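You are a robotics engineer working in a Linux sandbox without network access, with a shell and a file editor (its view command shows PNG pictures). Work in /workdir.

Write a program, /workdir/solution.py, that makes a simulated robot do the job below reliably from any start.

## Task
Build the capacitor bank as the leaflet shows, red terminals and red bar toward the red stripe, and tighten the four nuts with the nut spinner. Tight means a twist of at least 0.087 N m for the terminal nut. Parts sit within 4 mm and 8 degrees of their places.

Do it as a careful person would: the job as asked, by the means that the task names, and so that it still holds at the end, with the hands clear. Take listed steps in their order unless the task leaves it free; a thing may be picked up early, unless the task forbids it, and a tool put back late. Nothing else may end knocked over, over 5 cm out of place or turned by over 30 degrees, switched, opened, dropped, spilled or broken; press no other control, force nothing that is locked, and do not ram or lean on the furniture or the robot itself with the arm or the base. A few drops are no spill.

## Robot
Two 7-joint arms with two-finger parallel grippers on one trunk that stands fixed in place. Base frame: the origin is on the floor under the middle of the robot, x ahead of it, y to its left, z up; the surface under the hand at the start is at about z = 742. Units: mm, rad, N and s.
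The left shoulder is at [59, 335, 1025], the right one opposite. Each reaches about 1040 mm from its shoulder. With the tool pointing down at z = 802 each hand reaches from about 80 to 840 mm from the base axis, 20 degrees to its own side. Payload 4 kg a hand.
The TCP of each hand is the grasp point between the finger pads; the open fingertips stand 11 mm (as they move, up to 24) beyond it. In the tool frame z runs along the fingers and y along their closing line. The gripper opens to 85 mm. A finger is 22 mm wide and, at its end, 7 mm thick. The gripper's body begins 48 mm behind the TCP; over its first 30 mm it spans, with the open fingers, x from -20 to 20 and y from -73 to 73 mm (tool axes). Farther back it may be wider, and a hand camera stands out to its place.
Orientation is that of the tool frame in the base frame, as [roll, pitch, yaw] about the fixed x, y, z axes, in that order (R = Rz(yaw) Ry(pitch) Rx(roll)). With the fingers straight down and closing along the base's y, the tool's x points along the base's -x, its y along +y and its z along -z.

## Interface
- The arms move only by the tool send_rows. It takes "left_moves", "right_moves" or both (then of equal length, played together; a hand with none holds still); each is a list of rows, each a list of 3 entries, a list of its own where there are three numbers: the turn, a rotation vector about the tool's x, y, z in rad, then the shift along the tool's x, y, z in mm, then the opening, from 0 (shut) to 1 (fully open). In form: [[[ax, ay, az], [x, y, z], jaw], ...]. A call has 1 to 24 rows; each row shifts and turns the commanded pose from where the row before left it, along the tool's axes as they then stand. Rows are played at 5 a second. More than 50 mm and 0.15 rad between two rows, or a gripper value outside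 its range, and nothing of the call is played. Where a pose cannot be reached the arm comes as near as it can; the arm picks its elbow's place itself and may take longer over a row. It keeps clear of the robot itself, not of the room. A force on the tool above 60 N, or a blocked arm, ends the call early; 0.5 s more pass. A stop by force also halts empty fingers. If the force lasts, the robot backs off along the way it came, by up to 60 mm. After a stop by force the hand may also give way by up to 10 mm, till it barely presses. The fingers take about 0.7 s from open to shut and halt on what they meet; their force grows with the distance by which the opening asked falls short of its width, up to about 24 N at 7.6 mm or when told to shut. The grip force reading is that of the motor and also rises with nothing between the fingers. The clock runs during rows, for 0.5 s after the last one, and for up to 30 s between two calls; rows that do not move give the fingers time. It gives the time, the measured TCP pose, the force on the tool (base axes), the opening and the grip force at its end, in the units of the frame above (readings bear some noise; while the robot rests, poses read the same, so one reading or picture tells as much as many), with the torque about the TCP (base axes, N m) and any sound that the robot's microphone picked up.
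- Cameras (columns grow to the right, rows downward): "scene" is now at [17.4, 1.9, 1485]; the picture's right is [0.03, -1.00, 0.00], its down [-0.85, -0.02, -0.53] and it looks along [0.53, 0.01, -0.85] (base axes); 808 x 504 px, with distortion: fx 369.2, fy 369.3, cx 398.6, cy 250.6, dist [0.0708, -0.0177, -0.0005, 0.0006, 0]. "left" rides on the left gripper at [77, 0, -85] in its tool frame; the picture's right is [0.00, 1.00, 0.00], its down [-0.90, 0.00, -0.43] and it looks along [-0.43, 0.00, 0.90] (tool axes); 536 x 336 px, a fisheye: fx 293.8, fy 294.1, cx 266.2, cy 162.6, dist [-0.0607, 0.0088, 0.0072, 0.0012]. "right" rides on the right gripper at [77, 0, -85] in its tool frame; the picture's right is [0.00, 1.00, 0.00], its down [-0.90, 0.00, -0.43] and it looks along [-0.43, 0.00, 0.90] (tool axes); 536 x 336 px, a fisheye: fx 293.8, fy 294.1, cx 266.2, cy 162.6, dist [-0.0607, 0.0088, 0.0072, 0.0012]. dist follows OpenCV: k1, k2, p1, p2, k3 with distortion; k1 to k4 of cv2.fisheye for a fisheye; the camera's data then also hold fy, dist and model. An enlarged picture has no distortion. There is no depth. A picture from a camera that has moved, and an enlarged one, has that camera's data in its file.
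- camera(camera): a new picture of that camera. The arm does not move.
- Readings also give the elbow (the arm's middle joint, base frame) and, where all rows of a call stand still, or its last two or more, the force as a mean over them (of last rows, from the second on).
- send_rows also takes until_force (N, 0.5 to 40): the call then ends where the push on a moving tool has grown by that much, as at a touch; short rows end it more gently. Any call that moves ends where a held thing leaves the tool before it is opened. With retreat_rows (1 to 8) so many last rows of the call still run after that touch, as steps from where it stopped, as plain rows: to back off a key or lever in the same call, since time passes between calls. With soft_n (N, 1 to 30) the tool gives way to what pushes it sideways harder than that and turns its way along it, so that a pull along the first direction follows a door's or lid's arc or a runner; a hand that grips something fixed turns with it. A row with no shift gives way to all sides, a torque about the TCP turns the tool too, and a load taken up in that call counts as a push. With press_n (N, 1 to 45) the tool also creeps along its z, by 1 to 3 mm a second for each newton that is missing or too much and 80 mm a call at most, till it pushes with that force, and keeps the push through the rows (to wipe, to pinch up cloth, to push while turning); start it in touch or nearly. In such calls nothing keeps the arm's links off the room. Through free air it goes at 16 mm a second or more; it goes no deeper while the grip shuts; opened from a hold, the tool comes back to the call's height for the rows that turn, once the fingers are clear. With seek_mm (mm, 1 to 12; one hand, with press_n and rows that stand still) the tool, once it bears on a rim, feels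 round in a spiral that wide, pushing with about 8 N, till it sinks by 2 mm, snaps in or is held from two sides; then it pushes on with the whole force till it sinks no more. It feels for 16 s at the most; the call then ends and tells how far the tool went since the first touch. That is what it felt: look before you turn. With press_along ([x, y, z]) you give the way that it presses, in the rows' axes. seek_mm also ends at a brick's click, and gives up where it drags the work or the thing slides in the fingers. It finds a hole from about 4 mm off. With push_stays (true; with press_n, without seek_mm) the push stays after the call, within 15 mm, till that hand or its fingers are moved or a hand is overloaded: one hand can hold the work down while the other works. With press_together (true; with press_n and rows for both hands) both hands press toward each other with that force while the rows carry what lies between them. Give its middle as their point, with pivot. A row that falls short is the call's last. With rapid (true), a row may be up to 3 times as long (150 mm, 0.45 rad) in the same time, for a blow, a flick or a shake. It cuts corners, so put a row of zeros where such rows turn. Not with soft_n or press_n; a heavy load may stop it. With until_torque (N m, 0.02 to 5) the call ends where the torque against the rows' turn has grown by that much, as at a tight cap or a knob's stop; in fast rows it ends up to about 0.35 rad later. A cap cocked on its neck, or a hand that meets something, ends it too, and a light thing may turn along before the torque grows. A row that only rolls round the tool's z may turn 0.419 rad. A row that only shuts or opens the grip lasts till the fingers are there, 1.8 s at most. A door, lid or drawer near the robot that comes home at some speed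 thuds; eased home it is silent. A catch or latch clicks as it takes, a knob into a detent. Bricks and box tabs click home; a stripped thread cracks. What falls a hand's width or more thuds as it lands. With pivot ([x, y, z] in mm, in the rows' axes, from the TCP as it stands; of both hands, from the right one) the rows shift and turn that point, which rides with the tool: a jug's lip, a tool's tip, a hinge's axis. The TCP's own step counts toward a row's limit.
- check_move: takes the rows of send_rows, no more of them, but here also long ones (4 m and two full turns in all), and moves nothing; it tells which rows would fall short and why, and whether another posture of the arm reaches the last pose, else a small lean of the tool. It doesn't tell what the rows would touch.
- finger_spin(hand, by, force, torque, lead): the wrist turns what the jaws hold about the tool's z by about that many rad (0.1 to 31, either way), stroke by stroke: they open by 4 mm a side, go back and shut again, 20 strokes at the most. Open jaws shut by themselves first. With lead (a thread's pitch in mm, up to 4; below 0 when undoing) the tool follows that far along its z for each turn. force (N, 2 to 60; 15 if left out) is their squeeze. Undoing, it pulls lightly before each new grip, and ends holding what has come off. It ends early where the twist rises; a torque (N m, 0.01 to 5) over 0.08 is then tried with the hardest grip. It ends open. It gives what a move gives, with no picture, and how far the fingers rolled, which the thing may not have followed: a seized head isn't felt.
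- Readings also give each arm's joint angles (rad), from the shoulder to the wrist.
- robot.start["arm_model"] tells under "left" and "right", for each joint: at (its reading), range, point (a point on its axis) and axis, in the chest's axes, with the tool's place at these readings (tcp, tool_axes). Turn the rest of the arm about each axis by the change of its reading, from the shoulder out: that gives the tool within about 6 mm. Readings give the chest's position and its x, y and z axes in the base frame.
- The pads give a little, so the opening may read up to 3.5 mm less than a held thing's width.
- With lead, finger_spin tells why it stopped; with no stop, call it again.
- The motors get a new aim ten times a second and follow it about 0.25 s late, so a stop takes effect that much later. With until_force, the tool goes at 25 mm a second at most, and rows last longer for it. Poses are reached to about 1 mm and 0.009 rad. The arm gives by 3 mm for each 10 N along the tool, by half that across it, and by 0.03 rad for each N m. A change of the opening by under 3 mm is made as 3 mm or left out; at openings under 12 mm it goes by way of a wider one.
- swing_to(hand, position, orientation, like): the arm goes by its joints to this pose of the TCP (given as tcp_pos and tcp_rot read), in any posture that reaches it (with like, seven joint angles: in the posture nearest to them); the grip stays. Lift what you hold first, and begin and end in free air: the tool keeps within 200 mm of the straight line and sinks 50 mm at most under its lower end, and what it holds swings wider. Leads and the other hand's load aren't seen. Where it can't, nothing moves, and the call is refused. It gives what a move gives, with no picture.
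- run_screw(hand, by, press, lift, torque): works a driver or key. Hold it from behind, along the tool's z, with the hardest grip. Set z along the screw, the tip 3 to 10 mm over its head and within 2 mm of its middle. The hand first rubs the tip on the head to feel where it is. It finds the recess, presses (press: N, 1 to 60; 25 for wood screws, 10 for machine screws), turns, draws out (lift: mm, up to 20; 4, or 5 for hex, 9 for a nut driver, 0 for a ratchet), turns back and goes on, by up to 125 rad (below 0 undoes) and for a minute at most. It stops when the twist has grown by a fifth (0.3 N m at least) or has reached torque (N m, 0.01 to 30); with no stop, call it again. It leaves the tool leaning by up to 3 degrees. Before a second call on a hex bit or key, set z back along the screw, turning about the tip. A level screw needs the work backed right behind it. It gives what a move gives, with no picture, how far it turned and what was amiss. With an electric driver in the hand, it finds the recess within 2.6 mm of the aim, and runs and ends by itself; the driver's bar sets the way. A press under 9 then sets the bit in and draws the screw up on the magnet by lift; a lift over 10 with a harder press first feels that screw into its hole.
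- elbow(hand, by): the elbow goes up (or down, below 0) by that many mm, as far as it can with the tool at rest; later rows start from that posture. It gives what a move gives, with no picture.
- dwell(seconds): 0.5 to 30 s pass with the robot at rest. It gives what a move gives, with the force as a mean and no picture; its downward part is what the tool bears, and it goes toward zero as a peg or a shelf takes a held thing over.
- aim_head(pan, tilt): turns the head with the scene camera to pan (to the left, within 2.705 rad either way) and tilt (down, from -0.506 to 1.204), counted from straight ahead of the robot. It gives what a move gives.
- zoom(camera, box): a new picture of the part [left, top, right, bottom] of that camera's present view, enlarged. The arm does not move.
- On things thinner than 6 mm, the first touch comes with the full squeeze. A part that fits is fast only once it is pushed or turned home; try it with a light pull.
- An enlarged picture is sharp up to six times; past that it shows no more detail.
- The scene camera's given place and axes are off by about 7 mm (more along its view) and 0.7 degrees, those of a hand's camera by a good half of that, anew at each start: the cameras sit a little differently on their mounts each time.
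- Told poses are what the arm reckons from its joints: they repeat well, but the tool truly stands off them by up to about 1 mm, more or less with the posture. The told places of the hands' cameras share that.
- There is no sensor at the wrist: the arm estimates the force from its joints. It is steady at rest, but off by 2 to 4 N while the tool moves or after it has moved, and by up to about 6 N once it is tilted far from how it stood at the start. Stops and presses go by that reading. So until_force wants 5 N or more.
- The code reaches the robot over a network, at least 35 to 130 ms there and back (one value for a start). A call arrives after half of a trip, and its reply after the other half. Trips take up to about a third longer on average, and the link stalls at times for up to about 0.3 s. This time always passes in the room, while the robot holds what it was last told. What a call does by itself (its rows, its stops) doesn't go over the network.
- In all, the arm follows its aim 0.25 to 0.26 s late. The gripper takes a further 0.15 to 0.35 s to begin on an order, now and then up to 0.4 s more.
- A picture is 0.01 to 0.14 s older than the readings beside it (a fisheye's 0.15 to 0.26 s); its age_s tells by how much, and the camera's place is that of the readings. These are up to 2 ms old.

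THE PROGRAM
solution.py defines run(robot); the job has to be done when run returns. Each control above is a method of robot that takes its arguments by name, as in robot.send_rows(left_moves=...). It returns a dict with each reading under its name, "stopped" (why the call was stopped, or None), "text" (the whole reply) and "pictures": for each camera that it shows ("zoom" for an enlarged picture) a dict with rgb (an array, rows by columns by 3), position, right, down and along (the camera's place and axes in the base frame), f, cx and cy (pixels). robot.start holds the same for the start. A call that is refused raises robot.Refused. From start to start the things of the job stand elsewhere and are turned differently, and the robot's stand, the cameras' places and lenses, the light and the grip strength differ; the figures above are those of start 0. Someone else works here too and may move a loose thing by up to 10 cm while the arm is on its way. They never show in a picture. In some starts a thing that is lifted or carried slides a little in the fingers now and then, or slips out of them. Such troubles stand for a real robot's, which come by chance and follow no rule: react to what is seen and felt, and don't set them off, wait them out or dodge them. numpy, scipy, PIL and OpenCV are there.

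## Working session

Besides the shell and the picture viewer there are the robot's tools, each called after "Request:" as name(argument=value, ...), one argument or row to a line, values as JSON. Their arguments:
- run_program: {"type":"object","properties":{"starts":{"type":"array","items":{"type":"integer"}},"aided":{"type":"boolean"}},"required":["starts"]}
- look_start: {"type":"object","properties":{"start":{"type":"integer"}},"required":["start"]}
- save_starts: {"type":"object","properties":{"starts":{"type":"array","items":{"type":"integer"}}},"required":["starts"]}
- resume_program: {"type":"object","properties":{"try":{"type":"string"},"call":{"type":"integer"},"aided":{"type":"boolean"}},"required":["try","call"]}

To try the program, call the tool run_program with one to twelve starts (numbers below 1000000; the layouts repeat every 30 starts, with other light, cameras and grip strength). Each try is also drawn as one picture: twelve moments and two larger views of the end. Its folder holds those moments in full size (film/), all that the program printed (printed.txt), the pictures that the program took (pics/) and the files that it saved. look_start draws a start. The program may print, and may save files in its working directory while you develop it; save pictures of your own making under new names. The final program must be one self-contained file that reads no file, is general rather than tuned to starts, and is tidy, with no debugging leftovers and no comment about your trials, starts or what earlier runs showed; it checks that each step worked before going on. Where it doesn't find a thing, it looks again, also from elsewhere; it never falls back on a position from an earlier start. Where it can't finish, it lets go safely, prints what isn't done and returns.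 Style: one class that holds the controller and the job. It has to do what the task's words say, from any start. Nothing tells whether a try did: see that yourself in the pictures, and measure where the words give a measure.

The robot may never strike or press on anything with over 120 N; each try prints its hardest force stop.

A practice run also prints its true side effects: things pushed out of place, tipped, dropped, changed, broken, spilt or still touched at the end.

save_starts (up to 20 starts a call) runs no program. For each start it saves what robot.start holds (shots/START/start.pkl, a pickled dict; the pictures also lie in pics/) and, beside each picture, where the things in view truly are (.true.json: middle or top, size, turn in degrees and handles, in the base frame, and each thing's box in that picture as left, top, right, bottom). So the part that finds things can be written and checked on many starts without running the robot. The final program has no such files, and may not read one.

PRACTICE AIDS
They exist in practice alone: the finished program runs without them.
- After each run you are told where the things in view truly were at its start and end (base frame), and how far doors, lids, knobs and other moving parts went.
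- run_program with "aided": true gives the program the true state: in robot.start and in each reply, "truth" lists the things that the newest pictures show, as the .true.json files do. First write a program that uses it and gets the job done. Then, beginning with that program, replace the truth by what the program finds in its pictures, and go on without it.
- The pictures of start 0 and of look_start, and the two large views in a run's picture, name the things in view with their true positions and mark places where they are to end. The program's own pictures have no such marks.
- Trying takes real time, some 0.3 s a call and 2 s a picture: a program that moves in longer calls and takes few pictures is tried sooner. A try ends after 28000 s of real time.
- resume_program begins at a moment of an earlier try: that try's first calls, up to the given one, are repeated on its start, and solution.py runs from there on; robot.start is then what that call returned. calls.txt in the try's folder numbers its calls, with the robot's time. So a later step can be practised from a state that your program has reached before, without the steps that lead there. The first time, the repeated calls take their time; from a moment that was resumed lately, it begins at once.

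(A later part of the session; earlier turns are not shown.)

```bash
cd /workdir && sed -n 1,420p src/main.py
```

```text
"""Builds the capacitor bank from its leaflet and tightens the four nuts with the nut spinner."""
from collections import Counter, namedtuple

import cv2
import numpy as np
from numpy.linalg import inv, norm
from scipy.spatial.transform import Rotation

# The robot and the table, in mm. ACROSS is how far a hand may go to the other side while the other arm is parked.
HANDS = ("left", "right")
SIDE = {"left": 1, "right": -1}
SHOULDER = {"left": np.array([59.0, 335.0, 1025.0]), "right": np.array([59.0, -335.0, 1025.0])}
ACROSS = {"left": 240.0, "right": 170.0}
UPPER_ARM, FOREARM, WRIST_TO_TCP = 420.8, 314.4, 309.0
LEAST_SPAN, MOST_SPAN, MOST_ROLL = 246.0, 725.0, 2.95
FULL_OPENING = 85.0
TABLE = 742.0
CRUISE, PARKED = TABLE + 210, TABLE + 438
MAT = np.array([0.52, 1.0, 1.06], np.float32)

# The parts, in mm. A part's frame lies in the middle of its underside; the plate's stripe is toward its -y.
# The spinner's frame lies on its axis in the yellow collar, with x toward the socket.
RINGS = (-31.0, 31.0)
ROWS = (-11.0, 11.0)
PEGS = (-63.0, -21.0, 21.0, 63.0)
PLATE_TOP, CAN_TOP, COLLAR_TOP, STUD_TOP = 5.0, 80.0, 85.3, 96.0
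HOLDER_TOP, PEG_TOP, NUT_HEIGHT, BAR_THICKNESS = 8.0, 16.0, 4.8, 2.7
BAR_TOP = PLATE_TOP + COLLAR_TOP + BAR_THICKNESS
TAB_TIP = (0.0, -5.2, 27.2)
SPINNER_TIP = (134.3, 0.0, 0.0)
LEAFLET_LEAN = 0.472
BARS = ("red bar", "blue bar")
CAPACITORS = ("capacitor 1", "capacitor 2")
STUDS = {"nut 1": (RINGS[0], ROWS[0]), "nut 2": (RINGS[1], ROWS[1]), "nut 3": (RINGS[1], ROWS[0]), "nut 4": (RINGS[0], ROWS[1])}
LOOSE = ("leaflet", "holder", "spinner", "barrier") + BARS + CAPACITORS

# For each kind of part: how high over its seat it first meets the bank, and how much wider the fingers open to leave it.
SEATING = {"capacitor": (25, 12), "barrier": (16, 7), "red bar": (10.7, 7), "blue bar": (10.7, 7)}

# A stroke's turn (five flats and half the socket's play) and the wrist's roll at its start; the push, in N, that keeps
# the bank from turning on the mat; and the twist to reach: 0.087 N m, the socket's friction and a margin for the noise.
STROKE, WOUND_ROLL = np.radians(314), 2.8
PUSH, TIGHT = 11, 0.22

# The turn that takes a nut from its stud's tip down to the bar (at 1 mm a turn), and the one back to the middle of the socket's play.
THREAD, SLACK = 6 * 2 * np.pi, 0.16

# A grasp: the tool's frame in the thing's frame, the thing's width there, the opening to come with, and how much
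# worse it is than the best grasp. A hold: what a hand has, its frame in the tool's frame, and its width.
# A way: the hand and grasp to take a thing with, and the tool's pose at the place where it is to go.
Grasp = namedtuple("Grasp", "frame width opening drawback")
Hold = namedtuple("Hold", "name frame width")
Way = namedtuple("Way", "hand grasp goal")


# Geometry

def frame(position=(0, 0, 0), turn=(0, 0, 0)):
    """The 4 x 4 frame with that origin and rotation vector, or a stack of them."""
    result = np.zeros(np.shape(position)[:-1] + (4, 4))
    result[..., :3, :3] = Rotation.from_rotvec(turn).as_matrix()
    result[..., :3, 3] = position
    result[..., 3, 3] = 1
    return result


def flat(x, y, z, yaw=0.0):
    return frame((x, y, z), (0, 0, yaw))


def downward(x, y, z, yaw):
    """A tool frame with the fingers straight down and its x axis toward yaw."""
    return flat(x, y, z, yaw) @ frame(turn=(np.pi, 0, 0))


def lifted(pose, by):
    return frame((0, 0, by)) @ pose


def backed(tool, by):
    return tool @ frame((0, 0, -by))


def turn_of(pose):
    return Rotation.from_matrix(pose[:3, :3]).as_rotvec()


def yaw_of(pose):
    return np.arctan2(pose[1, 0], pose[0, 0])


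def apart(first, second):
    """The distance between two frames, seen from above."""
    return norm((first - second)[:2, 3])


def between(start, goal, step, turn):
    """Poses along the straight way from start to goal, at most step mm and turn rad from each other."""
    shift, spin = goal[:3, 3] - start[:3, 3], turn_of(inv(start) @ goal)
    count = int(max(1, np.ceil(norm(shift) / step), np.ceil(norm(spin) / turn)))
    return [frame(shift * part) @ start @ frame(turn=spin * part) for part in np.arange(1, count + 1) / count]


def wrap(angle):
    return (angle + np.pi) % (2 * np.pi) - np.pi


def place(pose, points):
    return np.asarray(points, float) @ pose[:3, :3].T + pose[:3, 3]


def grid(xs, ys, zs):
    return np.array([(x, y, z) for x in xs for y in ys for z in zs], float)


def shares(count):
    """The middles of about count equal shares of the span from 0 to 1."""
    return (np.arange(round(count)) + 0.5) / max(1, round(count))


def contour(x, y, half_x, half_y, corner, z, spacing=2.0):
    """Points round a level rectangle with rounded corners (or a circle), and their outward normals."""
    points, normals = [], []
    for quarter in range(4):
        axes = flat(0, 0, 0, quarter * np.pi / 2)[:3, :3]
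        out, across = (half_x, half_y) if quarter % 2 == 0 else (half_y, half_x)
        for part in shares(2 * (across - corner) / spacing):
            points.append(axes @ (out, (2 * part - 1) * (across - corner), 0))
            normals.append(axes[:, 0])
        for angle in shares(corner * np.pi / 2 / spacing) * np.pi / 2:
            normals.append(axes @ (np.cos(angle), np.sin(angle), 0))
            points.append(axes @ (out - corner, across - corner, 0) + corner * normals[-1])
    return np.array(points) + (x, y, z), np.array(normals)


def circle(x, y, radius, z, spacing=2.0):
    return contour(x, y, radius, radius, radius, z, spacing)


def solid_points(solids):
    """Points spread through solids, each given as (x, y, half length, half width, bottom, top, corner radius)."""
    points = []
    for x, y, half_x, half_y, bottom, top, corner in solids:
        xs, ys = np.linspace(-half_x, half_x, 12 if half_y < 4 else 5), np.linspace(-half_y, half_y, 2 + int(half_y / 6))
        box = grid(xs, ys, np.linspace(bottom, top, 4))
        core = np.clip(box, (corner - half_x, corner - half_y, bottom), (half_x - corner, half_y - corner, top))
        rim = (box - core) * corner / np.maximum(norm(box - core, axis=1, keepdims=True), corner + 1e-9)
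        points.append(core + rim + (x, y, 0))
    return np.vstack(points)


def clearance(points, pose, solids):
    """How far each point is from the solids of a thing in that pose; below zero inside them."""
    local = place(inv(pose), points)
    nearest = np.full(local.shape[:-1], np.inf)
    for x, y, half_x, half_y, bottom, top, corner in solids:
        beyond = abs(local[..., :2] - (x, y)) - (half_x - corner, half_y - corner)
        aside = norm(np.maximum(beyond, 0), axis=-1) + np.minimum(beyond.max(axis=-1), 0) - corner
        over = np.maximum(bottom - local[..., 2], local[..., 2] - top)
        distance = np.hypot(np.maximum(aside, 0), np.maximum(over, 0)) + np.minimum(np.maximum(aside, over), 0)
        nearest = np.minimum(nearest, distance)
    return nearest


# The robot's shape

MOUNT = frame((77, 0, -85), (0, -0.4447, 0)) @ flat(0, 0, 0, np.pi / 2)


def other_hand(hand):
    return HANDS[hand == "left"]


def bearing(hand, position):
    """Distance and direction of a position from the hand's shoulder, seen from above."""
    x, y = position[:2] - SHOULDER[hand][:2]
    return np.hypot(x, y), np.arctan2(y, x)


def reach(height):
    """How far from its shoulder a downward hand gets at that height."""
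    return np.sqrt(MOST_SPAN ** 2 - (height + WRIST_TO_TCP - SHOULDER["left"][2]) ** 2)


def roll_of(hand, tool):
    """The wrist's roll in that downward pose; at zero the camera is on the far side."""
    return wrap(yaw_of(tool) - bearing(hand, tool[:3, 3])[1])


def above(hand, position, height, roll):
    """The reachable downward pose at that height that is nearest to position."""
    own_side = np.array([position[0], SIDE[hand] * max(SIDE[hand] * position[1], -ACROSS[hand])])
    distance, direction = bearing(hand, own_side)
    x, y = SHOULDER[hand][:2] + np.clip(distance, 250, reach(height)) * np.array([np.cos(direction), np.sin(direction)])
    return downward(x, y, height, direction + roll)


def rolled(hand, point, roll, tip):
    """The downward pose with that roll of the wrist in which tip, given in the tool's frame, is at point."""
    return downward(*point, bearing(hand, point)[1] + roll) @ frame(-tip)


def posture(hand, tool):
    """With the elbow straight up: the span from shoulder to wrist, and the arm's direction, lean and bend."""
    wrist = place(tool, (0, 0, -WRIST_TO_TCP))
    distance, direction = bearing(hand, wrist)
    span = norm(wrist - SHOULDER[hand])
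    bend = np.arccos(np.clip((span ** 2 - UPPER_ARM ** 2 - FOREARM ** 2) / (2 * UPPER_ARM * FOREARM), -1, 1))
    lean = np.arctan2(distance, wrist[2] - SHOULDER[hand][2]) - np.arctan2(FOREARM * np.sin(bend), UPPER_ARM + FOREARM * np.cos(bend))
    return span, direction, lean, bend


def ease_of(hand, tool):
    """How well the arm gets to that pose and back from it: below zero it does not, and one is as good as it gets."""
    span, direction, lean, bend = posture(hand, tool)
    forearm = (flat(0, 0, 0, direction) @ frame(turn=(0, lean + bend, 0)))[:3, 2]
    tilt = np.arccos(np.clip(-tool[2, 2], -1, 1))
    return min(1, (MOST_SPAN - posture(hand, backed(tool, 30))[0]) / 40, (span - LEAST_SPAN) / 20,
               (2.0 - np.arccos(np.clip(forearm @ tool[:3, 2], -1, 1))) / 0.15,
               (MOST_ROLL - 0.5 * tilt - abs(roll_of(hand, tool))) / 0.4, (ACROSS[hand] + SIDE[hand] * tool[1, 3]) / 25)


def fingertip(opening):
    """How far the fingertips stand beyond the TCP."""
    return np.sqrt(57 ** 2 - (opening / 2 - 6.3) ** 2) - 33


def gripper_solids(opening):
    """The gripper in its tool frame: body, wrist, camera and, from the fifth on, the fingers."""
    inner, tip = opening / 2, fingertip(opening)
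    solids = [(0, 0, 20, min(73, 63 + inner / 3), -78, -48, 0), (0, 0, 45, 45, -200, -78, 45), (55, 0, 15, 45, -150, -120, 0),
              (84, 0, 18, 22, -120, -78, 0), (0, 0, 20, min(73, inner + 50), -50, tip - 52, 0)]
    for side in (-1, 1):
        solids += [(0, side * (inner + 3.5), 11, 3.5, tip - 37.5, tip, 0),
                   (0, side * (inner + 9.5), 8, 3, tip - 37.5, tip - 6, 0),
                   (0, side * (inner + 15), 14, 15, tip - 52, tip - 37.5, 0)]
    return solids


# The things: their shapes, and how they are taken. A fallen part has a level frame on the table under it.

BAR_SOLIDS = [(0, 0, 41, 7, 0, BAR_THICKNESS, 2), (0, -5.2, 8.5, 1.2, 0, 26.5, 0)]
FALLEN_BAR_SOLIDS = [(1, 0, 4, 41, 0, 14, 0), (14, 0, 12.5, 8.5, 0, 10, 0)]

SOLIDS = {
    "plate": [(0, 0, 75, 42, 0, PLATE_TOP, 0)] + [(x, 0, 29.5, 29.5, 0, 27, 29.5) for x in RINGS],
    "capacitor": [(0, 0, 24.5, 24.5, 0, CAN_TOP, 24.5)] + [(0, y, 5.9, 5.9, CAN_TOP, COLLAR_TOP, 5.9) for y in ROWS]
                 + [(0, y, 3, 3, COLLAR_TOP, STUD_TOP, 3) for y in ROWS],
    "barrier": [(0, 0, 46, 23, 0, 2.5, 3), (0, 0, 45, 1.25, 0, 10, 0), (0, 0, 15, 1.25, 0, 22, 0)],
    "red bar": BAR_SOLIDS,
    "blue bar": BAR_SOLIDS,
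    "holder": [(0, 0, 80, 18, 0, HOLDER_TOP, 0)] + [(x, 0, 4, 4, HOLDER_TOP, PEG_TOP, 4) for x in PEGS],
    "nut": [(0, 0, 5.4, 5.4, 0, NUT_HEIGHT, 5.4)],
    "stud": [(0, 0, 3, 3, -10, 0, 3)],
    "spinner": [(-42.5, 0, 52.5, 15, -15, 15, 10), (125, 0, 8, 4, -4, 4, 0), (60, 0, 50, 1.3, -1.3, 1.3, 0)],
    "leaflet": [(0, 50, 210, 50, 0, 297, 0)],
    "fallen capacitor": [(0, 0, 40, 25, 0, 50, 0), (48, 0, 8, 14, 11, 39, 0)],
    "fallen barrier": [(0, 0, 46, 18, 0, 32, 0)],
    "fallen red bar": FALLEN_BAR_SOLIDS,
    "fallen blue bar": FALLEN_BAR_SOLIDS,
    "fallen nut": [(0, 0, 5.8, 5.8, 0, 10, 5.8)],
}


def grasp_at(tips, yaw, width, opening, drawback=0.0, tilt=(0, 0), aside=0.0):
    """The grasp with that point between the fingertips, aside from their middle; yaw and tilt are in degrees."""
    tool = downward(*tips, np.radians(yaw)) @ frame(turn=np.radians([*tilt, 0])) @ frame((-aside, 0, -fingertip(width)))
    return Grasp(tool, width, opening, drawback)


def grasps_at(tips, yaws, width, opening, drawback=0.0):
    """Grasps from straight above and, for places at the ends of the reach, with a small lean."""
    return [grasp_at(tips, yaw, width, opening, drawback + abs(lean) / 35, (0, lean)) for lean in (0, 10, -10) for yaw in yaws]


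def pinches(opening, height):
    """Grasps of a nut from all sides, by the fingers' middle or nearer their edges, with their tips at that height."""
    return [grasp_at((0, 0, height), yaw, 10, opening, abs(aside) / 14 + height / 10, aside=aside)
            for aside in range(-9, 10, 3) for yaw in range(0, 360, 10)]


BAR_GRASPS = grasps_at((0, -5.2, 13), (0, 180), 2.5, 16) + grasps_at((0, -5.2, 14), (90, -90), 18.5, 30, 0.35)
FALLEN_BAR_GRASPS = [grasp_at((17, 0, 2.6), 0, 19, 32, tilt=(0, -10))]

# A nut is held a little aside, so that on one side the fingers' corners clear the nut next to it in the bank.
NUT_ASIDE = 1.7
GRASPS = {
    "capacitor": grasps_at((0, 0, 54), (0, 180), 50, 70) + grasps_at((0, 0, 54), (25, -25, 155, -155), 50, 70, 0.1)
                 + grasps_at((0, 0, 54), (55, -55, 90, -90, 125, -125), 50, 70, 0.3),
    "barrier": grasps_at((0, 0, 5.5), (0, 180), 2.5, 20) + grasps_at((0, 0, 12.5), (90, -90), 30, 44, 0.35),
    "red bar": BAR_GRASPS,
    "blue bar": BAR_GRASPS,
    "nut": [grasp_at((0, 0, 1.1), yaw, 10, 18, aside=aside) for aside in (-NUT_ASIDE, NUT_ASIDE) for yaw in range(30, 360, 60)],
    "spinner": [grasp_at((0, 0, -10), 0, 27, 50)],
    "fallen capacitor": [grasp_at((-2.7, 0, 16.2), 0, 50, 68, tilt=(0, -28))],
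    "fallen barrier": [grasp_at((0, 10.5, 24), yaw, 2.5, 18, tilt=(tilt, 0)) for yaw, tilt in ((0, -50), (180, 50))],
    "fallen red bar": FALLEN_BAR_GRASPS,
    "fallen blue bar": FALLEN_BAR_GRASPS,
    "fallen nut": pinches(20, 2.3),
}

# A nut on its edge ends up held across its rim or by its faces. Makeshift grasps only serve to get a thing out of a tight spot.
EDGE_GRASPS = [grasp_at((0, 0, 2), 0, 10, 20), grasp_at((0, 0, 2), 90, NUT_HEIGHT, 20)]
MAKESHIFT_BAR_GRASPS = [grasp_at((1.3, y, 4 + abs(lean) / 8), yaw, BAR_THICKNESS, 16, abs(lean) / 50, (0, lean))
                        for y in (-28, 28) for yaw in (90, -90) for lean in (0, 18, -18)]
MAKESHIFT_GRASPS = {
    "nut": pinches(14, 1.1) + pinches(14, 2.3),
    "fallen nut": pinches(14, 2.3),
    "spinner": [grasp_at((x, 0, -10), yaw, 28, 46) for x in (0, -40, -70) for yaw in (0, 180)],
    "fallen capacitor": [grasp_at((x, 0, 17), yaw, 50, 60, norm(tilt) / 50, tilt) for x in (-25, 0, 25) for yaw in (0, 180)
                         for tilt in ((0, 0), (0, 20), (0, -20), (15, 0), (-15, 0))],
    "fallen red bar": MAKESHIFT_BAR_GRASPS,
    "fallen blue bar": MAKESHIFT_BAR_GRASPS,
}
DRIVING_GRASPS = [Grasp(frame((-48, 0, 0), (0, np.pi / 2, 0)) @ flat(0, 0, 0, turn), 29.5, 56, 0) for turn in (np.pi / 2, -np.pi / 2)]

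# How things lie on the table, if not level, and how a fallen part is turned and held to leave it standing.
LYING = {"spinner": frame((0, 0, 13.3), (0, 0.038, 0)), "leaflet": frame(turn=(-LEAFLET_LEAN, 0, 0))}
RIGHTED = {
    "fallen capacitor": frame((0, 0, 40), np.radians([0, -90, 0])) @ frame((0, 0, -25)),
    "fallen barrier": frame((0, 0, 27), np.radians([100, 0, 0])) @ frame((0, -10.5, -24)),
    "fallen red bar": frame((0, 0, 22), np.radians([0, -72, 0])) @ frame((-17, 0, -2.6)),
    "fallen blue bar": frame((0, 0, 22), np.radians([0, -72, 0])) @ frame((-17, 0, -2.6)),
    "fallen nut": frame((0, 0, 18), np.radians([0, -50, 0])) @ frame((0, 0, -2)),
}


def kind_of(name):
    return name.rstrip(" 1234")


def lying(kind):
    return LYING.get(kind, np.eye(4))


def top_of(kind):
    return max(solid[5] for solid in SOLIDS[kind])


def radius_of(kind):
    return norm(solid_points(SOLIDS[kind])[:, :2], axis=1).max()


def ways_to(kind, poses, grasps=GRASPS):
    """All ways of bringing a thing of that kind into one of these poses."""
    return [Way(hand, grasp, pose @ grasp.frame) for hand in HANDS for grasp in grasps.get(kind, ()) for pose in poses]


def middle_of(kind, pose):
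    """The point to look at when a thing is measured."""
    return place(pose, {"capacitor": (0, 0, CAN_TOP), "spinner": (20, 0, 0)}.get(kind, (0, 0, 0)))


# The things' colours, by which they are found

def ramp(value, low, high):
    return np.clip((value - low) / (high - low), 0, 1)


def colour_maps(rgb):
    """How well each pixel fits each colour; rgb is scaled so that the mat reads as MAT."""
    red, green, blue = cv2.split(cv2.GaussianBlur(rgb, (0, 0), 0.9))
    total = red + green + blue + 0.25
    warm, yellow, light = (red - (green + blue) / 2) / total, (green - blue) / total, total / 2.83
    neutral = ramp(abs(warm - 0.02), 0.13, 0.08) * ramp(abs(yellow - 0.02), 0.10, 0.06)
    maps = {
        "blue": ramp(yellow, -0.07, -0.13),
        "red": ramp(warm - 1.5 * yellow, 0.15, 0.28),
        "reddish": ramp(warm - 1.5 * yellow, 0.02, 0.08) * ramp(warm, 0.03, 0.09),
        "tan": ramp(warm, 0.05, 0.11) * ramp(yellow, 0.03, 0.07) * ramp(yellow, 0.27, 0.21),
        "yellow": ramp(yellow, 0.14, 0.20),
        "grey": neutral * ramp(yellow, 0.06, 0.03),
        "light": neutral * ramp(light, 0.9, 1.25),
        "dark": neutral * ramp(light, 1.15, 0.85),
    }
    maps["mat"] = ramp(warm, -0.06, -0.12) * (1 - maps["blue"])
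    maps["ground"] = np.maximum(maps["mat"], ramp(warm, 0.04, 0.09) * ramp(yellow, 0.02, 0.05))
    maps.update({"not " + colour: 1 - maps[colour] for colour in ("mat", "light")})
    maps["any"] = np.full_like(light, 0.5)
    return maps


def on_leaflet(xs, heights):
    return grid(xs, [0], heights) @ np.array([[1, 0, 0], [0, 0, 0], [0, np.tan(LEAFLET_LEAN), 1]])


def on_fallen_barrier(xs, ys):
    return place(frame((0, 0, 16.7), (np.radians(40), 0, 0)), grid(xs, ys, [0]))


def bar_patches(colour):
    return [(colour, grid([-17, -12, -6, 0, 6, 12, 17], [-2, 3], [3]), 1.5),
            ("tan", grid([-38, -24, 24, 38], [-3, 3], [3]), 1),
            ("not mat", grid([-6, 0, 6], [-5.2], [15, 24]), 0.7),
            ("mat", contour(0, 0, 45, 11, 2, 1, 9)[0], 0.7)]


def fallen_bar_patches(colour):
    return [(colour, grid([7, 10, 13], [-6, 0, 6], [5]), 1.5),
            ("tan", grid([18, 21, 24], [-6, 6], [2]), 1.5),
            ("not mat", grid([1.3], [-39, -30, -20, 20, 30, 39], [12]), 1.5),
            ("mat", np.vstack([grid([16, 23], [-11.5, 11.5], [1]), grid([29.5], [-5, 5], [1])]), 1),
            ("mat", np.vstack([grid([-7, 10], [-35, -20, 20, 35], [7]), grid([1.3], [-45, 45], [7])]), 1)]


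# What each kind of thing looks like: (colour, points in the level frame under it, weight).
PATCHES = {
    "plate": [("grey", np.vstack([grid([-69, 69], [-25, -8, 8, 25], [5]), grid([-55, -25, 0, 25, 55], [36], [5])]), 1),
              ("reddish", grid(np.arange(-45, 46, 10), [-36.5], [5]), 1),
              ("mat", contour(0, 0, 80, 47, 2, 2, 18)[0], 1)],
    "capacitor": [("reddish", circle(0, 0, 22.3, 80, 9)[0], 1),
                  ("dark", np.vstack([grid([-14, 14], [-3, 3, 9], [80]), grid([-9, 9], [2], [80])]), 1),
                  ("red", circle(0, -11, 7.8, 80, 4)[0], 0.7),
                  ("not mat", grid([0], [0], [35, 45, 55]), 0.5),
                  ("mat", circle(0, 0, 33, 45, 12)[0], 0.7)],
    "barrier": [("light", np.vstack([grid([-42, -19, 0, 19, 42], [-19, -9, 9, 19], [3]), grid([-31, 31], [-20, 20], [3])]), 1.5),
                ("not light", grid([-33, -29, 29, 33], [-11, 11], [2]), 1),
                ("mat", contour(0, 0, 50, 27, 2, 1, 12)[0], 1)],
    "red bar": bar_patches("red"),
    "blue bar": bar_patches("blue"),
```

```bash
cd /workdir && sed -n 420,860p src/main.py
```

```text
    "blue bar": bar_patches("blue"),
    "holder": [("tan", grid([-76, -52, -42, -32, -10, 0, 10, 32, 42, 52, 76], [-13, 13], [8]), 2),
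               ("mat", contour(0, 0, 85, 24, 2, 4, 16)[0], 1)],
    "nut": [("grey", circle(0, 0, 4.2, 5, 2)[0], 1), ("ground", circle(0, 0, 9.5, 3, 3)[0], 2)],
    "spinner": [("yellow", grid([-90, -84], [-8, 8], [17]), 1),
                ("dark", grid([-65, -52, -39, -26], [-9, 0, 9], [17]), 1),
                ("yellow", grid([-5, 3], [-7, 0, 7], [17]), 1),
                ("not mat", grid(np.arange(25, 130, 10), [0], [12]), 1),
                ("mat", grid(np.arange(25, 100, 12), [-8, 8], [12]), 1)],
    "leaflet": [("light", np.vstack([on_leaflet(np.arange(-195, 196, 30), [8]), on_leaflet([-204, 204], [30, 60, 90])]), 2),
                ("not light", on_leaflet([-45, -15, 15, 90, 135, 180], [55]), 1),
                ("mat", grid(np.arange(-195, 196, 30), [-8], [0]), 1),
                ("not light", on_leaflet([-218, 218], [10, 25, 40]), 0.4)],
    "fallen capacitor": [("reddish", np.vstack([grid([-36, -12, 12, 36], [-22, 22], [32]), grid([-36, -12, 12, 36], [-10, 10], [47])]), 2),
                         ("not mat", grid([46, 50], [-12, -8, -4, 0, 4, 8, 12], [25]), 0.4),
                         ("mat", grid([-47], [-12, 0, 12], [25]), 0.7),
                         ("mat", np.vstack([grid([-30, 0, 30], [-29, 29], [25]), grid([47], [-21, 21], [25])]), 1)],
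    "fallen barrier": [("light", on_fallen_barrier([-43, -20, 0, 20, 43], [-20, 0, 20]), 2),
                       ("not light", on_fallen_barrier([-34, -28, 28, 34], [-11, 11]), 1),
                       ("not light", np.vstack([on_fallen_barrier([-49, 49], [-20, 0, 20]), on_fallen_barrier([-35, 0, 35], [-27, 27])]), 2)],
    "fallen red bar": fallen_bar_patches("red"),
    "fallen blue bar": fallen_bar_patches("blue"),
    "fallen nut": [("grey", grid([-1.2, 1.2], [-1.2, 1.2], [10]), 1), ("ground", circle(0, 0, 8.5, 5, 3)[0], 2)],
}


def project(view, points):
    seen = place(inv(view["camera"]), points)
    return seen[..., :2] / np.maximum(seen[..., 2:], 1.0) * view["f"] + view["centre"]


def sample(image, pixels, border=cv2.BORDER_REPLICATE):
    return cv2.remap(image, pixels.astype(np.float32), None, cv2.INTER_LINEAR, borderMode=border, borderValue=0.2)


def rise_between(before, after, middle):
    """How many mm the things round middle have risen from one picture to the next."""
    points = middle + grid(range(-25, 26), range(-25, 26), [0])[None]
    seen = sample(before["smooth"], project(before, points))
    return np.argmin([abs(sample(after["smooth"], project(after, points + (0, 0, rise))) - seen).mean() for rise in range(14)])


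def search(view, kind, low, high, height, count=1, cell=2.0):
    """The places between the corners low and high where a thing of that kind, lying at that height, fits the picture best.

    Returns pairs of a score from 0 to 1 and a frame, the best first.
    """
    patches = PATCHES[kind]
    pad = int(max(norm(points[:, :2], axis=1).max() for _, points, _ in patches) / cell) + 2
    xs, ys = (start + cell * np.arange(-pad, (end - start) // cell + pad) for start, end in zip(low, high))
    rows, columns = len(xs) - 2 * pad, len(ys) - 2 * pad
    plane = np.stack(np.meshgrid(xs, ys, [height], indexing="ij"), axis=-1)[:, :, 0]
    layers = {(colour, z): sample(view["maps"][colour], project(view, plane + (0, 0, z)), cv2.BORDER_CONSTANT)
              for colour, points, _ in patches for z in set(points[:, 2])}
    yaws = np.arange(-120, -59, 2) if kind == "leaflet" else [0] if "nut" in kind else np.arange(-180, 180, 4)
    best, best_yaw = np.zeros((rows, columns)), np.zeros((rows, columns))
    for yaw in np.radians(yaws):
        total = 0
        for colour, points, weight in patches:
            cells = np.rint(place(flat(0, 0, 0, yaw), points)[:, :2] / cell).astype(int) + pad
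            found = sum(layers[colour, z][i:i + rows, j:j + columns] for (i, j), z in zip(cells, points[:, 2]))
            total = total + weight * np.log(0.02 + found / len(points))
        score = np.exp(total / sum(weight for _, _, weight in patches))
        best_yaw[score > best] = yaw
        best = np.maximum(best, score)
    places = []
    for _ in range(count):
        i, j = np.unravel_index(best.argmax(), best.shape)
        places.append((best[i, j], flat(xs[i + pad], ys[j + pad], height, best_yaw[i, j]) @ lying(kind)))
        best[np.hypot(*np.ogrid[-i:rows - i, -j:columns - j]) * cell < min(35, 1.3 * radius_of(kind))] = 0
    return places


# The things' edges, by which they are measured

def level_edge(outline, inside, outside="any", keep=slice(None)):
    """An edge to look for: its points, their tangents and outward normals, and the colours on its two sides."""
    points, normals = outline[0][keep], outline[1][keep]
    return points, np.cross((0, 0, 1), normals), normals, inside, outside


def facing(outline, eye):
    return np.sum((eye - outline[0]) * outline[1], axis=1) > 0


def far_edge(outline, eye, inside, outside="any"):
    return level_edge(outline, inside, outside, ~facing(outline, eye))


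def slab_edge(outline, thickness, eye, inside, outside="any", keep=slice(None)):
    """The border of a flat piece: the foot of the sides that face the eye, and the top of the others."""
    points = outline[0] + np.outer(~facing(outline, eye), (0, 0, thickness))
    return level_edge((points, outline[1]), inside, outside, keep)


def hole(outline):
    return outline[0], -outline[1]


def flanks(centres, axis, radius, eye, inside, outside="any"):
    """The two side lines of a round rod as the eye sees them."""
    toward = np.cross(axis, np.cross(eye - centres, axis))
    distance = norm(toward, axis=1, keepdims=True)
    toward, cosine = toward / distance, np.minimum(np.reshape(radius, (-1, 1)) / distance, 1)
    normals = [cosine * toward + side * np.sqrt(1 - cosine ** 2) * np.cross(axis, toward) for side in (-1, 1)]
    points = np.vstack([centres + np.reshape(radius, (-1, 1)) * normal for normal in normals])
    return points, np.tile(axis, (len(points), 1)).astype(float), np.vstack(normals), inside, outside


def hexagon(z):
    turns = [flat(0, 0, z, side * np.pi / 3) for side in range(6)]
    points = np.vstack([place(turn, grid([5], np.linspace(-2, 2, 5), [0])) for turn in turns])
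    return points, np.repeat([turn[:3, 0] for turn in turns], 5, axis=0)


def spinner_edges(eye):
    """The spinner's edges. From afar, its bright steel mirrors the mat at the rims and looks thinner."""
    from_behind = eye[0] < -100
    shaft, socket = (3.3, 7.25) if norm(eye[1:]) < 125 else (2.9, 6.5)
    rods = [(np.arange(-8, 4, 2.0), [12.3, 12.5, 12.8, 13.0, 13.2, 13.1], "yellow"),
            (np.arange(40 if from_behind else 16, 105, 4.0), shaft, "any"), (np.arange(114, 134, 1.5), socket, "any")]
    bands = [(-14.5, 12, -1, 0.7, "yellow", "dark"), (SPINNER_TIP[0] - 0.3, socket - 0.15, 1, 0.2, "any", "any")]
    if from_behind:
        bands += [(105.7, shaft, 1, 0.3, "any", "any"), (112.3, socket, 1, -0.8, "any", "any")]
    else:
        rods += [(np.arange(-80, -40, 2.0), np.linspace(16.4, 16.0, 20), "dark")]
        bands += [(-79, 16.3, 1, 0.7, "yellow", "dark")]
    found = [flanks(grid(stations, [0], [0]), (1, 0, 0), radius, eye, colour) for stations, radius, colour in rods]
    for x, radius, way, least_facing, inside, outside in bands:
        points, normals = (place(frame(turn=(0, np.pi / 2, 0)), part) for part in circle(0, 0, radius, 0, radius / 8))
        keep = normals[:, 1:] @ eye[1:] / norm(eye[1:]) > least_facing
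        outward = np.tile((way, 0.0, 0.0), (keep.sum(), 1))
        found.append((points[keep] + (x, 0, 0), np.cross((1, 0, 0), normals[keep]), outward, inside, outside))
    return found


def edges(kind, eye):
    """The edges by which a thing is measured, as seen from eye; all in the thing's own frame."""
    if kind == "plate":
        found = [slab_edge(contour(0, 0, 74.3, 41.3, 1, 0.3, 4), 4.6, eye, "not mat", "mat"),
                 level_edge(contour(0, -36.5, 50, 3.4, 0, PLATE_TOP, 4), "reddish", "grey")]
        for x in RINGS:
            found += [far_edge(circle(x, 0, 30, 28.2, 4), eye, "dark"), far_edge(hole(circle(x, 0, 25.6, 27.3, 4)), eye, "dark")]
        return found
    if kind == "capacitor":
        found = [far_edge(circle(0, 0, 24.8, 78, 3), eye, "reddish"),
                 level_edge(hole(circle(0, 0, 19.6, 79.8, 3)), "reddish", "dark"),
                 level_edge(circle(0, ROWS[0], 9.1, 80.3, 1.5), "red")]
        return found + [far_edge(circle(0, y, 5.9, COLLAR_TOP - 0.5, 1.5), eye, "grey") for y in ROWS]
    if kind == "barrier":
        return [slab_edge(contour(0, 0, 46, 23, 3, 0, 3), 2.5, eye, "light")] + [
            slab_edge(hole(contour(x, y, 7.5, 6.3, 6.3, 0)), 2.5, eye, "light") for x in RINGS for y in ROWS]
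    if kind in BARS:
        outline = contour(0, 0, 41, 7, 2, 0, 1.5)
        return [slab_edge(outline, BAR_THICKNESS, eye, "tan", keep=abs(outline[0][:, 0]) > 22),
                level_edge(contour(0, -5.2, 8.5, 1.25, 0, 26.6, 1.2), "tan")] + [
            slab_edge(hole(contour(x, 0, 4.5, 3.5, 3.5, 0, 1.5)), BAR_THICKNESS, eye, "tan") for x in RINGS]
    if kind == "holder":
        return [slab_edge(contour(0, 0, 80, 18, 1, 0, 4), 7.5, eye, "tan")]
    if kind == "nut":
        return [level_edge(hexagon(NUT_HEIGHT), "grey")]
    if kind == "stud":
        return [level_edge(circle(0, 0, radius, z, 0.5), "any") for radius, z in ((2, 0), (3, -1))]
    return spinner_edges(eye)


def edges_in_view(view, kind, pose, blockers):
    """Yields those points of each edge that nothing hides, with what it takes to probe across them.

    That is: the points, the step across the edge that moves them by one pixel, their pixels, the edge's normals
    in the picture, the mm per pixel, and the colours inside and outside.
    """
    eye = view["camera"][:3, 3]
    steps = np.r_[1.5:30:1.5, 30:220:3]
    for points, tangents, normals, inside, outside in edges(kind, place(inv(pose), eye)):
        spots = place(pose, points)
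        distance = norm(eye - spots, axis=1, keepdims=True)
        rays = spots[:, None] + steps[:, None] * ((eye - spots) / distance)[:, None]
        pixels = project(view, spots)
        clear = ((pixels > 4) & (pixels < np.array(view["rgb"].shape[1::-1]) - 5)).all(axis=1)
        for other, solids in [(pose, SOLIDS[kind][1:])] + list(blockers) + view["gripper"]:
            clear &= (clearance(rays, other, solids) > np.minimum(0.12 * steps - 0.3, 1.2)).all(axis=1)
        if clear.any():
            along, out = (20 * (project(view, place(pose, points + 0.05 * way)) - pixels) for way in (tangents, normals))
            across = along[:, ::-1] * (1, -1) / norm(along, axis=1, keepdims=True)
            gain = np.sum(across * out, axis=1, keepdims=True)
            columns = points, normals / np.maximum(abs(gain), 0.2), pixels, across * np.sign(gain), distance / view["f"]
            yield *(column[clear] for column in columns), inside, outside


def edge_merit(view, near, far, inside, outside):
    """The colour's step between two sets of pixels, and how well those between two others fit an edge's colours."""
    step = sample(view["smooth"], near[1]) - sample(view["smooth"], near[0])
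    strength = norm(step - 0.5 * step.mean(axis=2, keepdims=True), axis=2)
    within, beyond, other = (sample(view["maps"][colour], pixels) for colour, pixels in zip((inside, inside, outside), (*far, far[1])))
    return strength, np.minimum(strength / 0.15, 1 + 0.3 * strength) * (0.15 + within) * (1.15 - beyond) * (0.5 + other)


def find_edges(view, kind, pose, span, blockers):
    """Looks up to span mm to both sides of the thing's edges.

    Returns, for each edge point in plain view: the point, the pixel where the edge was found,
    the edge's normal in mm per pixel, and how clear the edge was (0 to 1).
    """
    results = [(np.zeros((0, 3)), np.zeros((0, 2)), np.zeros((0, 2)), np.zeros(0))]
    for points, _, pixels, across, scale, inside, outside in edges_in_view(view, kind, pose, blockers):
        limit = int(np.ceil(2 * max(span / scale.mean(), 2)))
        offsets = np.arange(-limit, limit + 1) / 2
        probes = [pixels[:, None] + (offsets + shift)[:, None] * across[:, None] for shift in (-1, 1, -3, 3)]
        strength, merit = edge_merit(view, probes[:2], probes[2:], inside, outside)
        merit *= (strength >= np.roll(strength, 1, axis=1)) & (strength >= np.roll(strength, -1, axis=1))
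        best = (merit * np.exp(-0.7 * (2 * offsets / limit) ** 2))[:, 1:-1].argmax(axis=1) + 1
        each = np.arange(len(best))
        before, at, after = (strength[each, best + shift] for shift in (-1, 0, 1))
        offset = offsets[best] + 0.25 * np.clip((before - after) / np.minimum(before - 2 * at + after, -1e-6), -2, 2)
        results.append((points, pixels + offset[:, None] * across, across * scale, ramp(merit[each, best], 0.04, 0.3)))
    return tuple(np.concatenate(column) for column in zip(*results))


def scan(views, kind, guess, spread, axes, blockers):
    """Tries many poses within twice spread of guess; returns, in units of spread, the one that lies best on the edges."""
    seen = [(view, edge) for view in views for edge in edges_in_view(view, kind, guess, blockers)]
    random = np.random.default_rng(0)
    trials = random.uniform(-2, 2, (3000, 6)) * (spread > 0)
    for scatter in (0.25, 0.1, 0.04):
        poses = axes @ frame(*np.hsplit(trials * spread, 2)) @ inv(axes) @ guess
        total = np.zeros(len(trials))
        for view, (points, pixel_step, _, _, scale, inside, outside) in seen:
            probes = [project(view, (points + way * pixel_step) @ poses[:, :3, :3].transpose(0, 2, 1) + poses[:, None, :3, 3])
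                      for way in np.array([-1, 1]) * max(1.5, (0.3 + 1.5 * scatter) / scale.mean())]
            total += edge_merit(view, probes, probes, inside, outside)[1].sum(axis=1)
        best = trials[np.argsort(-total * (1 - 0.01 * np.sum(trials ** 2, axis=1)))[:25]]
        trials = np.repeat(best, 40, axis=0) + scatter * random.normal(size=(1000, 6)) * (spread > 0)
    return best[0]


def fit(views, kind, guess, spread, axes, blockers=(), start=(0,) * 6, spans=(2.5, 1.5, 1, 0.7), camera_spread=(0,) * 6):
    """Fits a thing's edges to the pictures, beginning at start (in units of spread).

    spread tells how far off guess may be, along and about axes, and camera_spread the same for the camera's mount.
    Returns the pose, the share of its edges that agree, and the mount's change.
    """
    spread = np.r_[spread, camera_spread]
    free = np.flatnonzero(spread)

    def moved(values):
        change = np.zeros(12)
        change[free] = values * spread[free]
        mount = frame(change[6:9], change[9:])
        pose = axes @ frame(change[:3], change[3:6]) @ inv(axes) @ guess
        return pose, [dict(view, camera=view["camera"] @ mount) for view in views], mount

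    def misses(values):
        pose, shifted, _ = moved(values)
        return np.concatenate([np.sum((project(view, place(pose, points)) - pixels) * normals, axis=1)
                               for view, (points, pixels, normals, _) in zip(shifted, found)])

    values = np.r_[start, np.zeros(6)][free]
    for span in spans:
        pose, shifted, _ = moved(values)
        found = [find_edges(view, kind, pose, span, blockers) for view in shifted]
        clarity = np.concatenate([columns[3] for columns in found])
        if len(clarity) < 12:
            return guess, 0.0, np.eye(4)
        for tolerance in np.array([0.6, 0.4, 0.25, 0.25]) * span:
            miss = misses(values)
            slopes = np.column_stack([(misses(values + 1e-4 * unit) - miss) / 1e-4 for unit in np.eye(len(free))])
            weights = clarity / (1 + (miss / tolerance) ** 2) ** 2 * 2000 * len(views) / len(miss)
            values -= np.linalg.solve(slopes.T * weights @ slopes + np.eye(len(free)), slopes.T * weights @ miss + values)
    pose, _, mount = moved(values)
    pixel_size = np.concatenate([norm(columns[2], axis=1) for columns in found])
    return pose, np.mean((clarity > 0.3) & (abs(misses(values)) < np.maximum(0.45, 1.7 * pixel_size))), mount


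def locate(views, kind, guess, spread, wide_spread, axes, blockers=()):
    """A thing's pose and the share of its edges that agree: within spread of guess or, if that fits poorly, wide_spread."""
    pose, agreement, _ = fit(views, kind, guess, spread, axes, blockers)
    if agreement < 0.85:
        start = scan(views, kind, guess, np.array(wide_spread), axes, blockers)
        other, other_agreement, _ = fit(views, kind, guess, wide_spread, axes, blockers, start, (1.5, 1, 0.7))
        if other_agreement > agreement + 0.04:
            return other, other_agreement
    return pose, agreement


class Builder:
    """Controls both arms and does the job. A step that goes wrong raises RuntimeError and is begun afresh."""

    def __init__(self, robot):
        self.robot, self.readings, self.lens = robot, robot.start, robot.start["pictures"]
        self.opening = dict.fromkeys(HANDS, FULL_OPENING)
        self.level = dict.fromkeys(HANDS, TABLE)
        self.correction, self.gain = {}, {}
        self.things, self.held = {}, {}
        self.fallen, self.mounted, self.tight = set(), [], []
        self.misses, self.turned, self.idle_twists = Counter(), Counter(), {hand: [] for hand in HANDS}
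        self.overview = self.spinner_home = None

    # Arms

    def call(self, control, **arguments):
        """Uses one of the robot's controls, and notices when a held thing has slipped out."""
        self.readings = getattr(self.robot, control)(**arguments)
        stopped = self.readings["stopped"]
        for hand, hold in list(self.held.items()):
            if self.width(hand) < 0.6 * hold.width or f"({hand} hand): the held thing left" in (stopped or ""):
                self.release(hand, 10)
                raise RuntimeError(f"the {hold.name} has slipped out of the {hand} hand")
        return stopped

    def tool(self, hand):
        turn = Rotation.from_euler("xyz", self.readings[hand + "_tcp_rot"]).as_rotvec()
        return frame(self.readings[hand + "_tcp_pos"], turn)

    def width(self, hand):
        return self.readings[hand + "_width"]

    def play(self, hand, poses, **options):
        """Sends the hand through these poses and tells why it was stopped, if it was."""
        rows = []
        for before, after in zip([self.tool(hand)] + poses, poses):
            step = inv(before) @ after
            only_rolls = norm(step[:3, 3]) < 1.2 and norm(turn_of(step)[:2]) < 0.004
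            parts = [before] + between(before, after, 45, 0.4 if only_rolls else 0.14)
            for step in (inv(first) @ second for first, second in zip(parts, parts[1:])):
                rows.append([turn_of(step).tolist(), step[:3, 3].tolist(), self.opening[hand] / FULL_OPENING])
        for first in range(0, len(rows), 24):
            stopped = self.call("send_rows", **{hand + "_moves": rows[first:first + 24]}, **options)
            if stopped:
                return stopped
        return None

    def follow(self, hand, poses):
        """Plays poses through free air; the hand has to arrive."""
        stopped = self.play(hand, poses)
        miss = inv(poses[-1]) @ self.tool(hand)
        if stopped or norm(miss[:3, 3]) > 10 or norm(turn_of(miss)) > 0.05:
            raise RuntimeError(f"the {hand} hand did not arrive ({stopped or 'out of reach'})")

    def move(self, hand, goal, step=40.0):
        self.follow(hand, between(self.tool(hand), goal, step, 0.13))

    def settle(self, hand, goal):
        """Moves to goal and corrects what the arm misses sideways."""
        for _ in range(4):
            self.move(hand, goal, 25)
            if apart(self.tool(hand), goal) < 0.5:
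                return

    def approach(self, hand, goal, force=8.0, step=4.0):
        """Goes gently to goal, or until it touches something, and tells how many mm short it ended."""
        self.play(hand, between(self.tool(hand), goal, step, 0.13), until_force=force)
        return (inv(self.tool(hand)) @ goal)[2, 3]

    def grip(self, hand, opening):
        """Drives the fingers to that opening and returns the one that they reach."""
        self.opening[hand] = float(min(opening, FULL_OPENING))
        self.play(hand, [self.tool(hand)] * 3)
        return self.width(hand)

    def swing(self, hand, goal):
        """Goes by the joints to a downward pose, with the elbow straight up."""
        _, direction, lean, bend = posture(hand, goal)
        joints = [-SIDE[hand] * direction, lean, 0, bend, 0, np.pi - lean - bend, -SIDE[hand] * roll_of(hand, goal)]
        orientation = Rotation.from_matrix(goal[:3, :3]).as_euler("xyz")
        stopped = self.call("swing_to", hand=hand, position=goal[:3, 3].tolist(), orientation=orientation.tolist(),
                            like=[float(angle) for angle in joints])
        if stopped:
            raise RuntimeError(f"the {hand} arm was stopped ({stopped})")

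    def cruise(self, hand):
        """The height at which the hand, and what hangs from it, passes over everything on the table."""
        if hand not in self.held:
            return CRUISE
        hold = self.held[hand]
        hanging = place(hold.frame, solid_points(SOLIDS[self.kind(hold.name)]))[:, 2].max()
        return max(CRUISE, TABLE + hanging + (172 if self.drives(hand) else 135))

    def travel(self, hand, goal):
        """Takes the hand, pointing down, over everything on the table to the place above goal."""
        start, end = self.tool(hand)[:3, 3], goal[:3, 3]
        roll = np.clip(roll_of(hand, self.tool(hand)), -MOST_ROLL, MOST_ROLL)
        corners = [start] + [np.r_[point[:2], max(point[2], self.cruise(hand))] for point in (start, end)]
        poses = []
        for first, last in zip(corners, corners[1:]):
            count = int(np.ceil(norm(last - first) / 32))
            poses += [above(hand, point, point[2], roll) for point in np.linspace(first, last, count + 1)[1:]]
        if poses:
            self.follow(hand, poses)
        self.swing(hand, above(hand, end, corners[-1][2], np.clip(roll_of(hand, goal), -2.9, 2.9)))

    def park(self, hand):
        """Takes the hand up and aside, out of the way of the head's camera and of the other arm."""
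        direction = 0.0 if hand == "left" else -0.4
        x, y = SHOULDER[hand][:2] + 345 * np.array([np.cos(direction), np.sin(direction)])
        if norm(self.tool(hand)[:3, 3] - (x, y, PARKED)) > 20:
            self.travel(hand, downward(x, y, PARKED, direction + SIDE[hand] * np.pi / 2))

    def use(self, hand):
        self.park(other_hand(hand))

    def hover(self, hand, position, back=0.0):
        """Takes the hand over position; that many mm back from it, its camera looks down more steeply."""
        self.use(hand)
        roll = 0.0 if back else np.clip(roll_of(hand, self.tool(hand)), -2.5, 2.5)
        self.travel(hand, above(hand, position, CRUISE, roll) @ frame((-back, 0, 0)))

    # Pictures

    def zoom(self, camera, box):
        """An enlarged picture with its camera's frame. A hand's camera is placed from the TCP, which reads truer."""
        picture = self.robot.zoom(camera=camera, box=[float(edge) for edge in box])["pictures"]["zoom"]
        axes = np.column_stack([picture["right"], picture["down"], picture["along"]])
        pose = frame(picture["position"], Rotation.from_matrix(axes).as_rotvec())
        if camera in HANDS:
            pose[:3, 3] = self.tool(camera)[:3, 3] + pose[:3, :3] @ MOUNT[:3, :3].T @ MOUNT[:3, 3]
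        rgb = self.balanced(camera, picture["rgb"].astype(np.float32))
        return {"rgb": rgb, "smooth": cv2.GaussianBlur(rgb, (0, 0), 0.8), "maps": colour_maps(rgb), "f": picture["f"],
                "centre": (picture["cx"], picture["cy"]), "camera": pose @ self.correction.get(camera, np.eye(4)),
                "gripper": [(self.tool(hand), gripper_solids(self.width(hand))[4 * (hand == camera):]) for hand in HANDS]}

    def balanced(self, camera, rgb):
        """The picture without its colour cast, judged by the mat where enough of it shows."""
        red, green, blue = cv2.split(rgb)
        mat = (red < 0.7 * green) & (abs(blue - 1.05 * green) < 0.2 * green) & (green > 30)
        if mat.mean() > 0.15 or camera not in self.gain:
            self.gain[camera] = MAT / np.median(rgb[mat] if mat.any() else rgb.reshape(-1, 3), axis=0)
        return rgb * self.gain[camera]

    def look(self, hand, point, radius):
        """An enlarged picture of the hand's camera that holds everything within radius of point."""
        self.call("dwell", seconds=0.5)
        lens = self.lens[hand]
        seen = place(inv(self.tool(hand) @ MOUNT @ self.correction.get(hand, np.eye(4))), point)
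        angle = np.arctan2(norm(seen[:2]), seen[2])
        bent = angle * (1 + lens["dist"][0] * angle ** 2)
        middle = seen[:2] / max(norm(seen[:2]), 1e-6) * bent * lens["f"] + (lens["cx"], lens["cy"])
        size = np.array(lens["rgb"].shape[1::-1])
        half = np.clip(lens["f"] * np.arctan2(radius, norm(seen)), 55, 0.45 * size.min())
        middle = np.clip(middle, half, size - half)
        return self.zoom(hand, np.r_[middle - half, middle + half])
```

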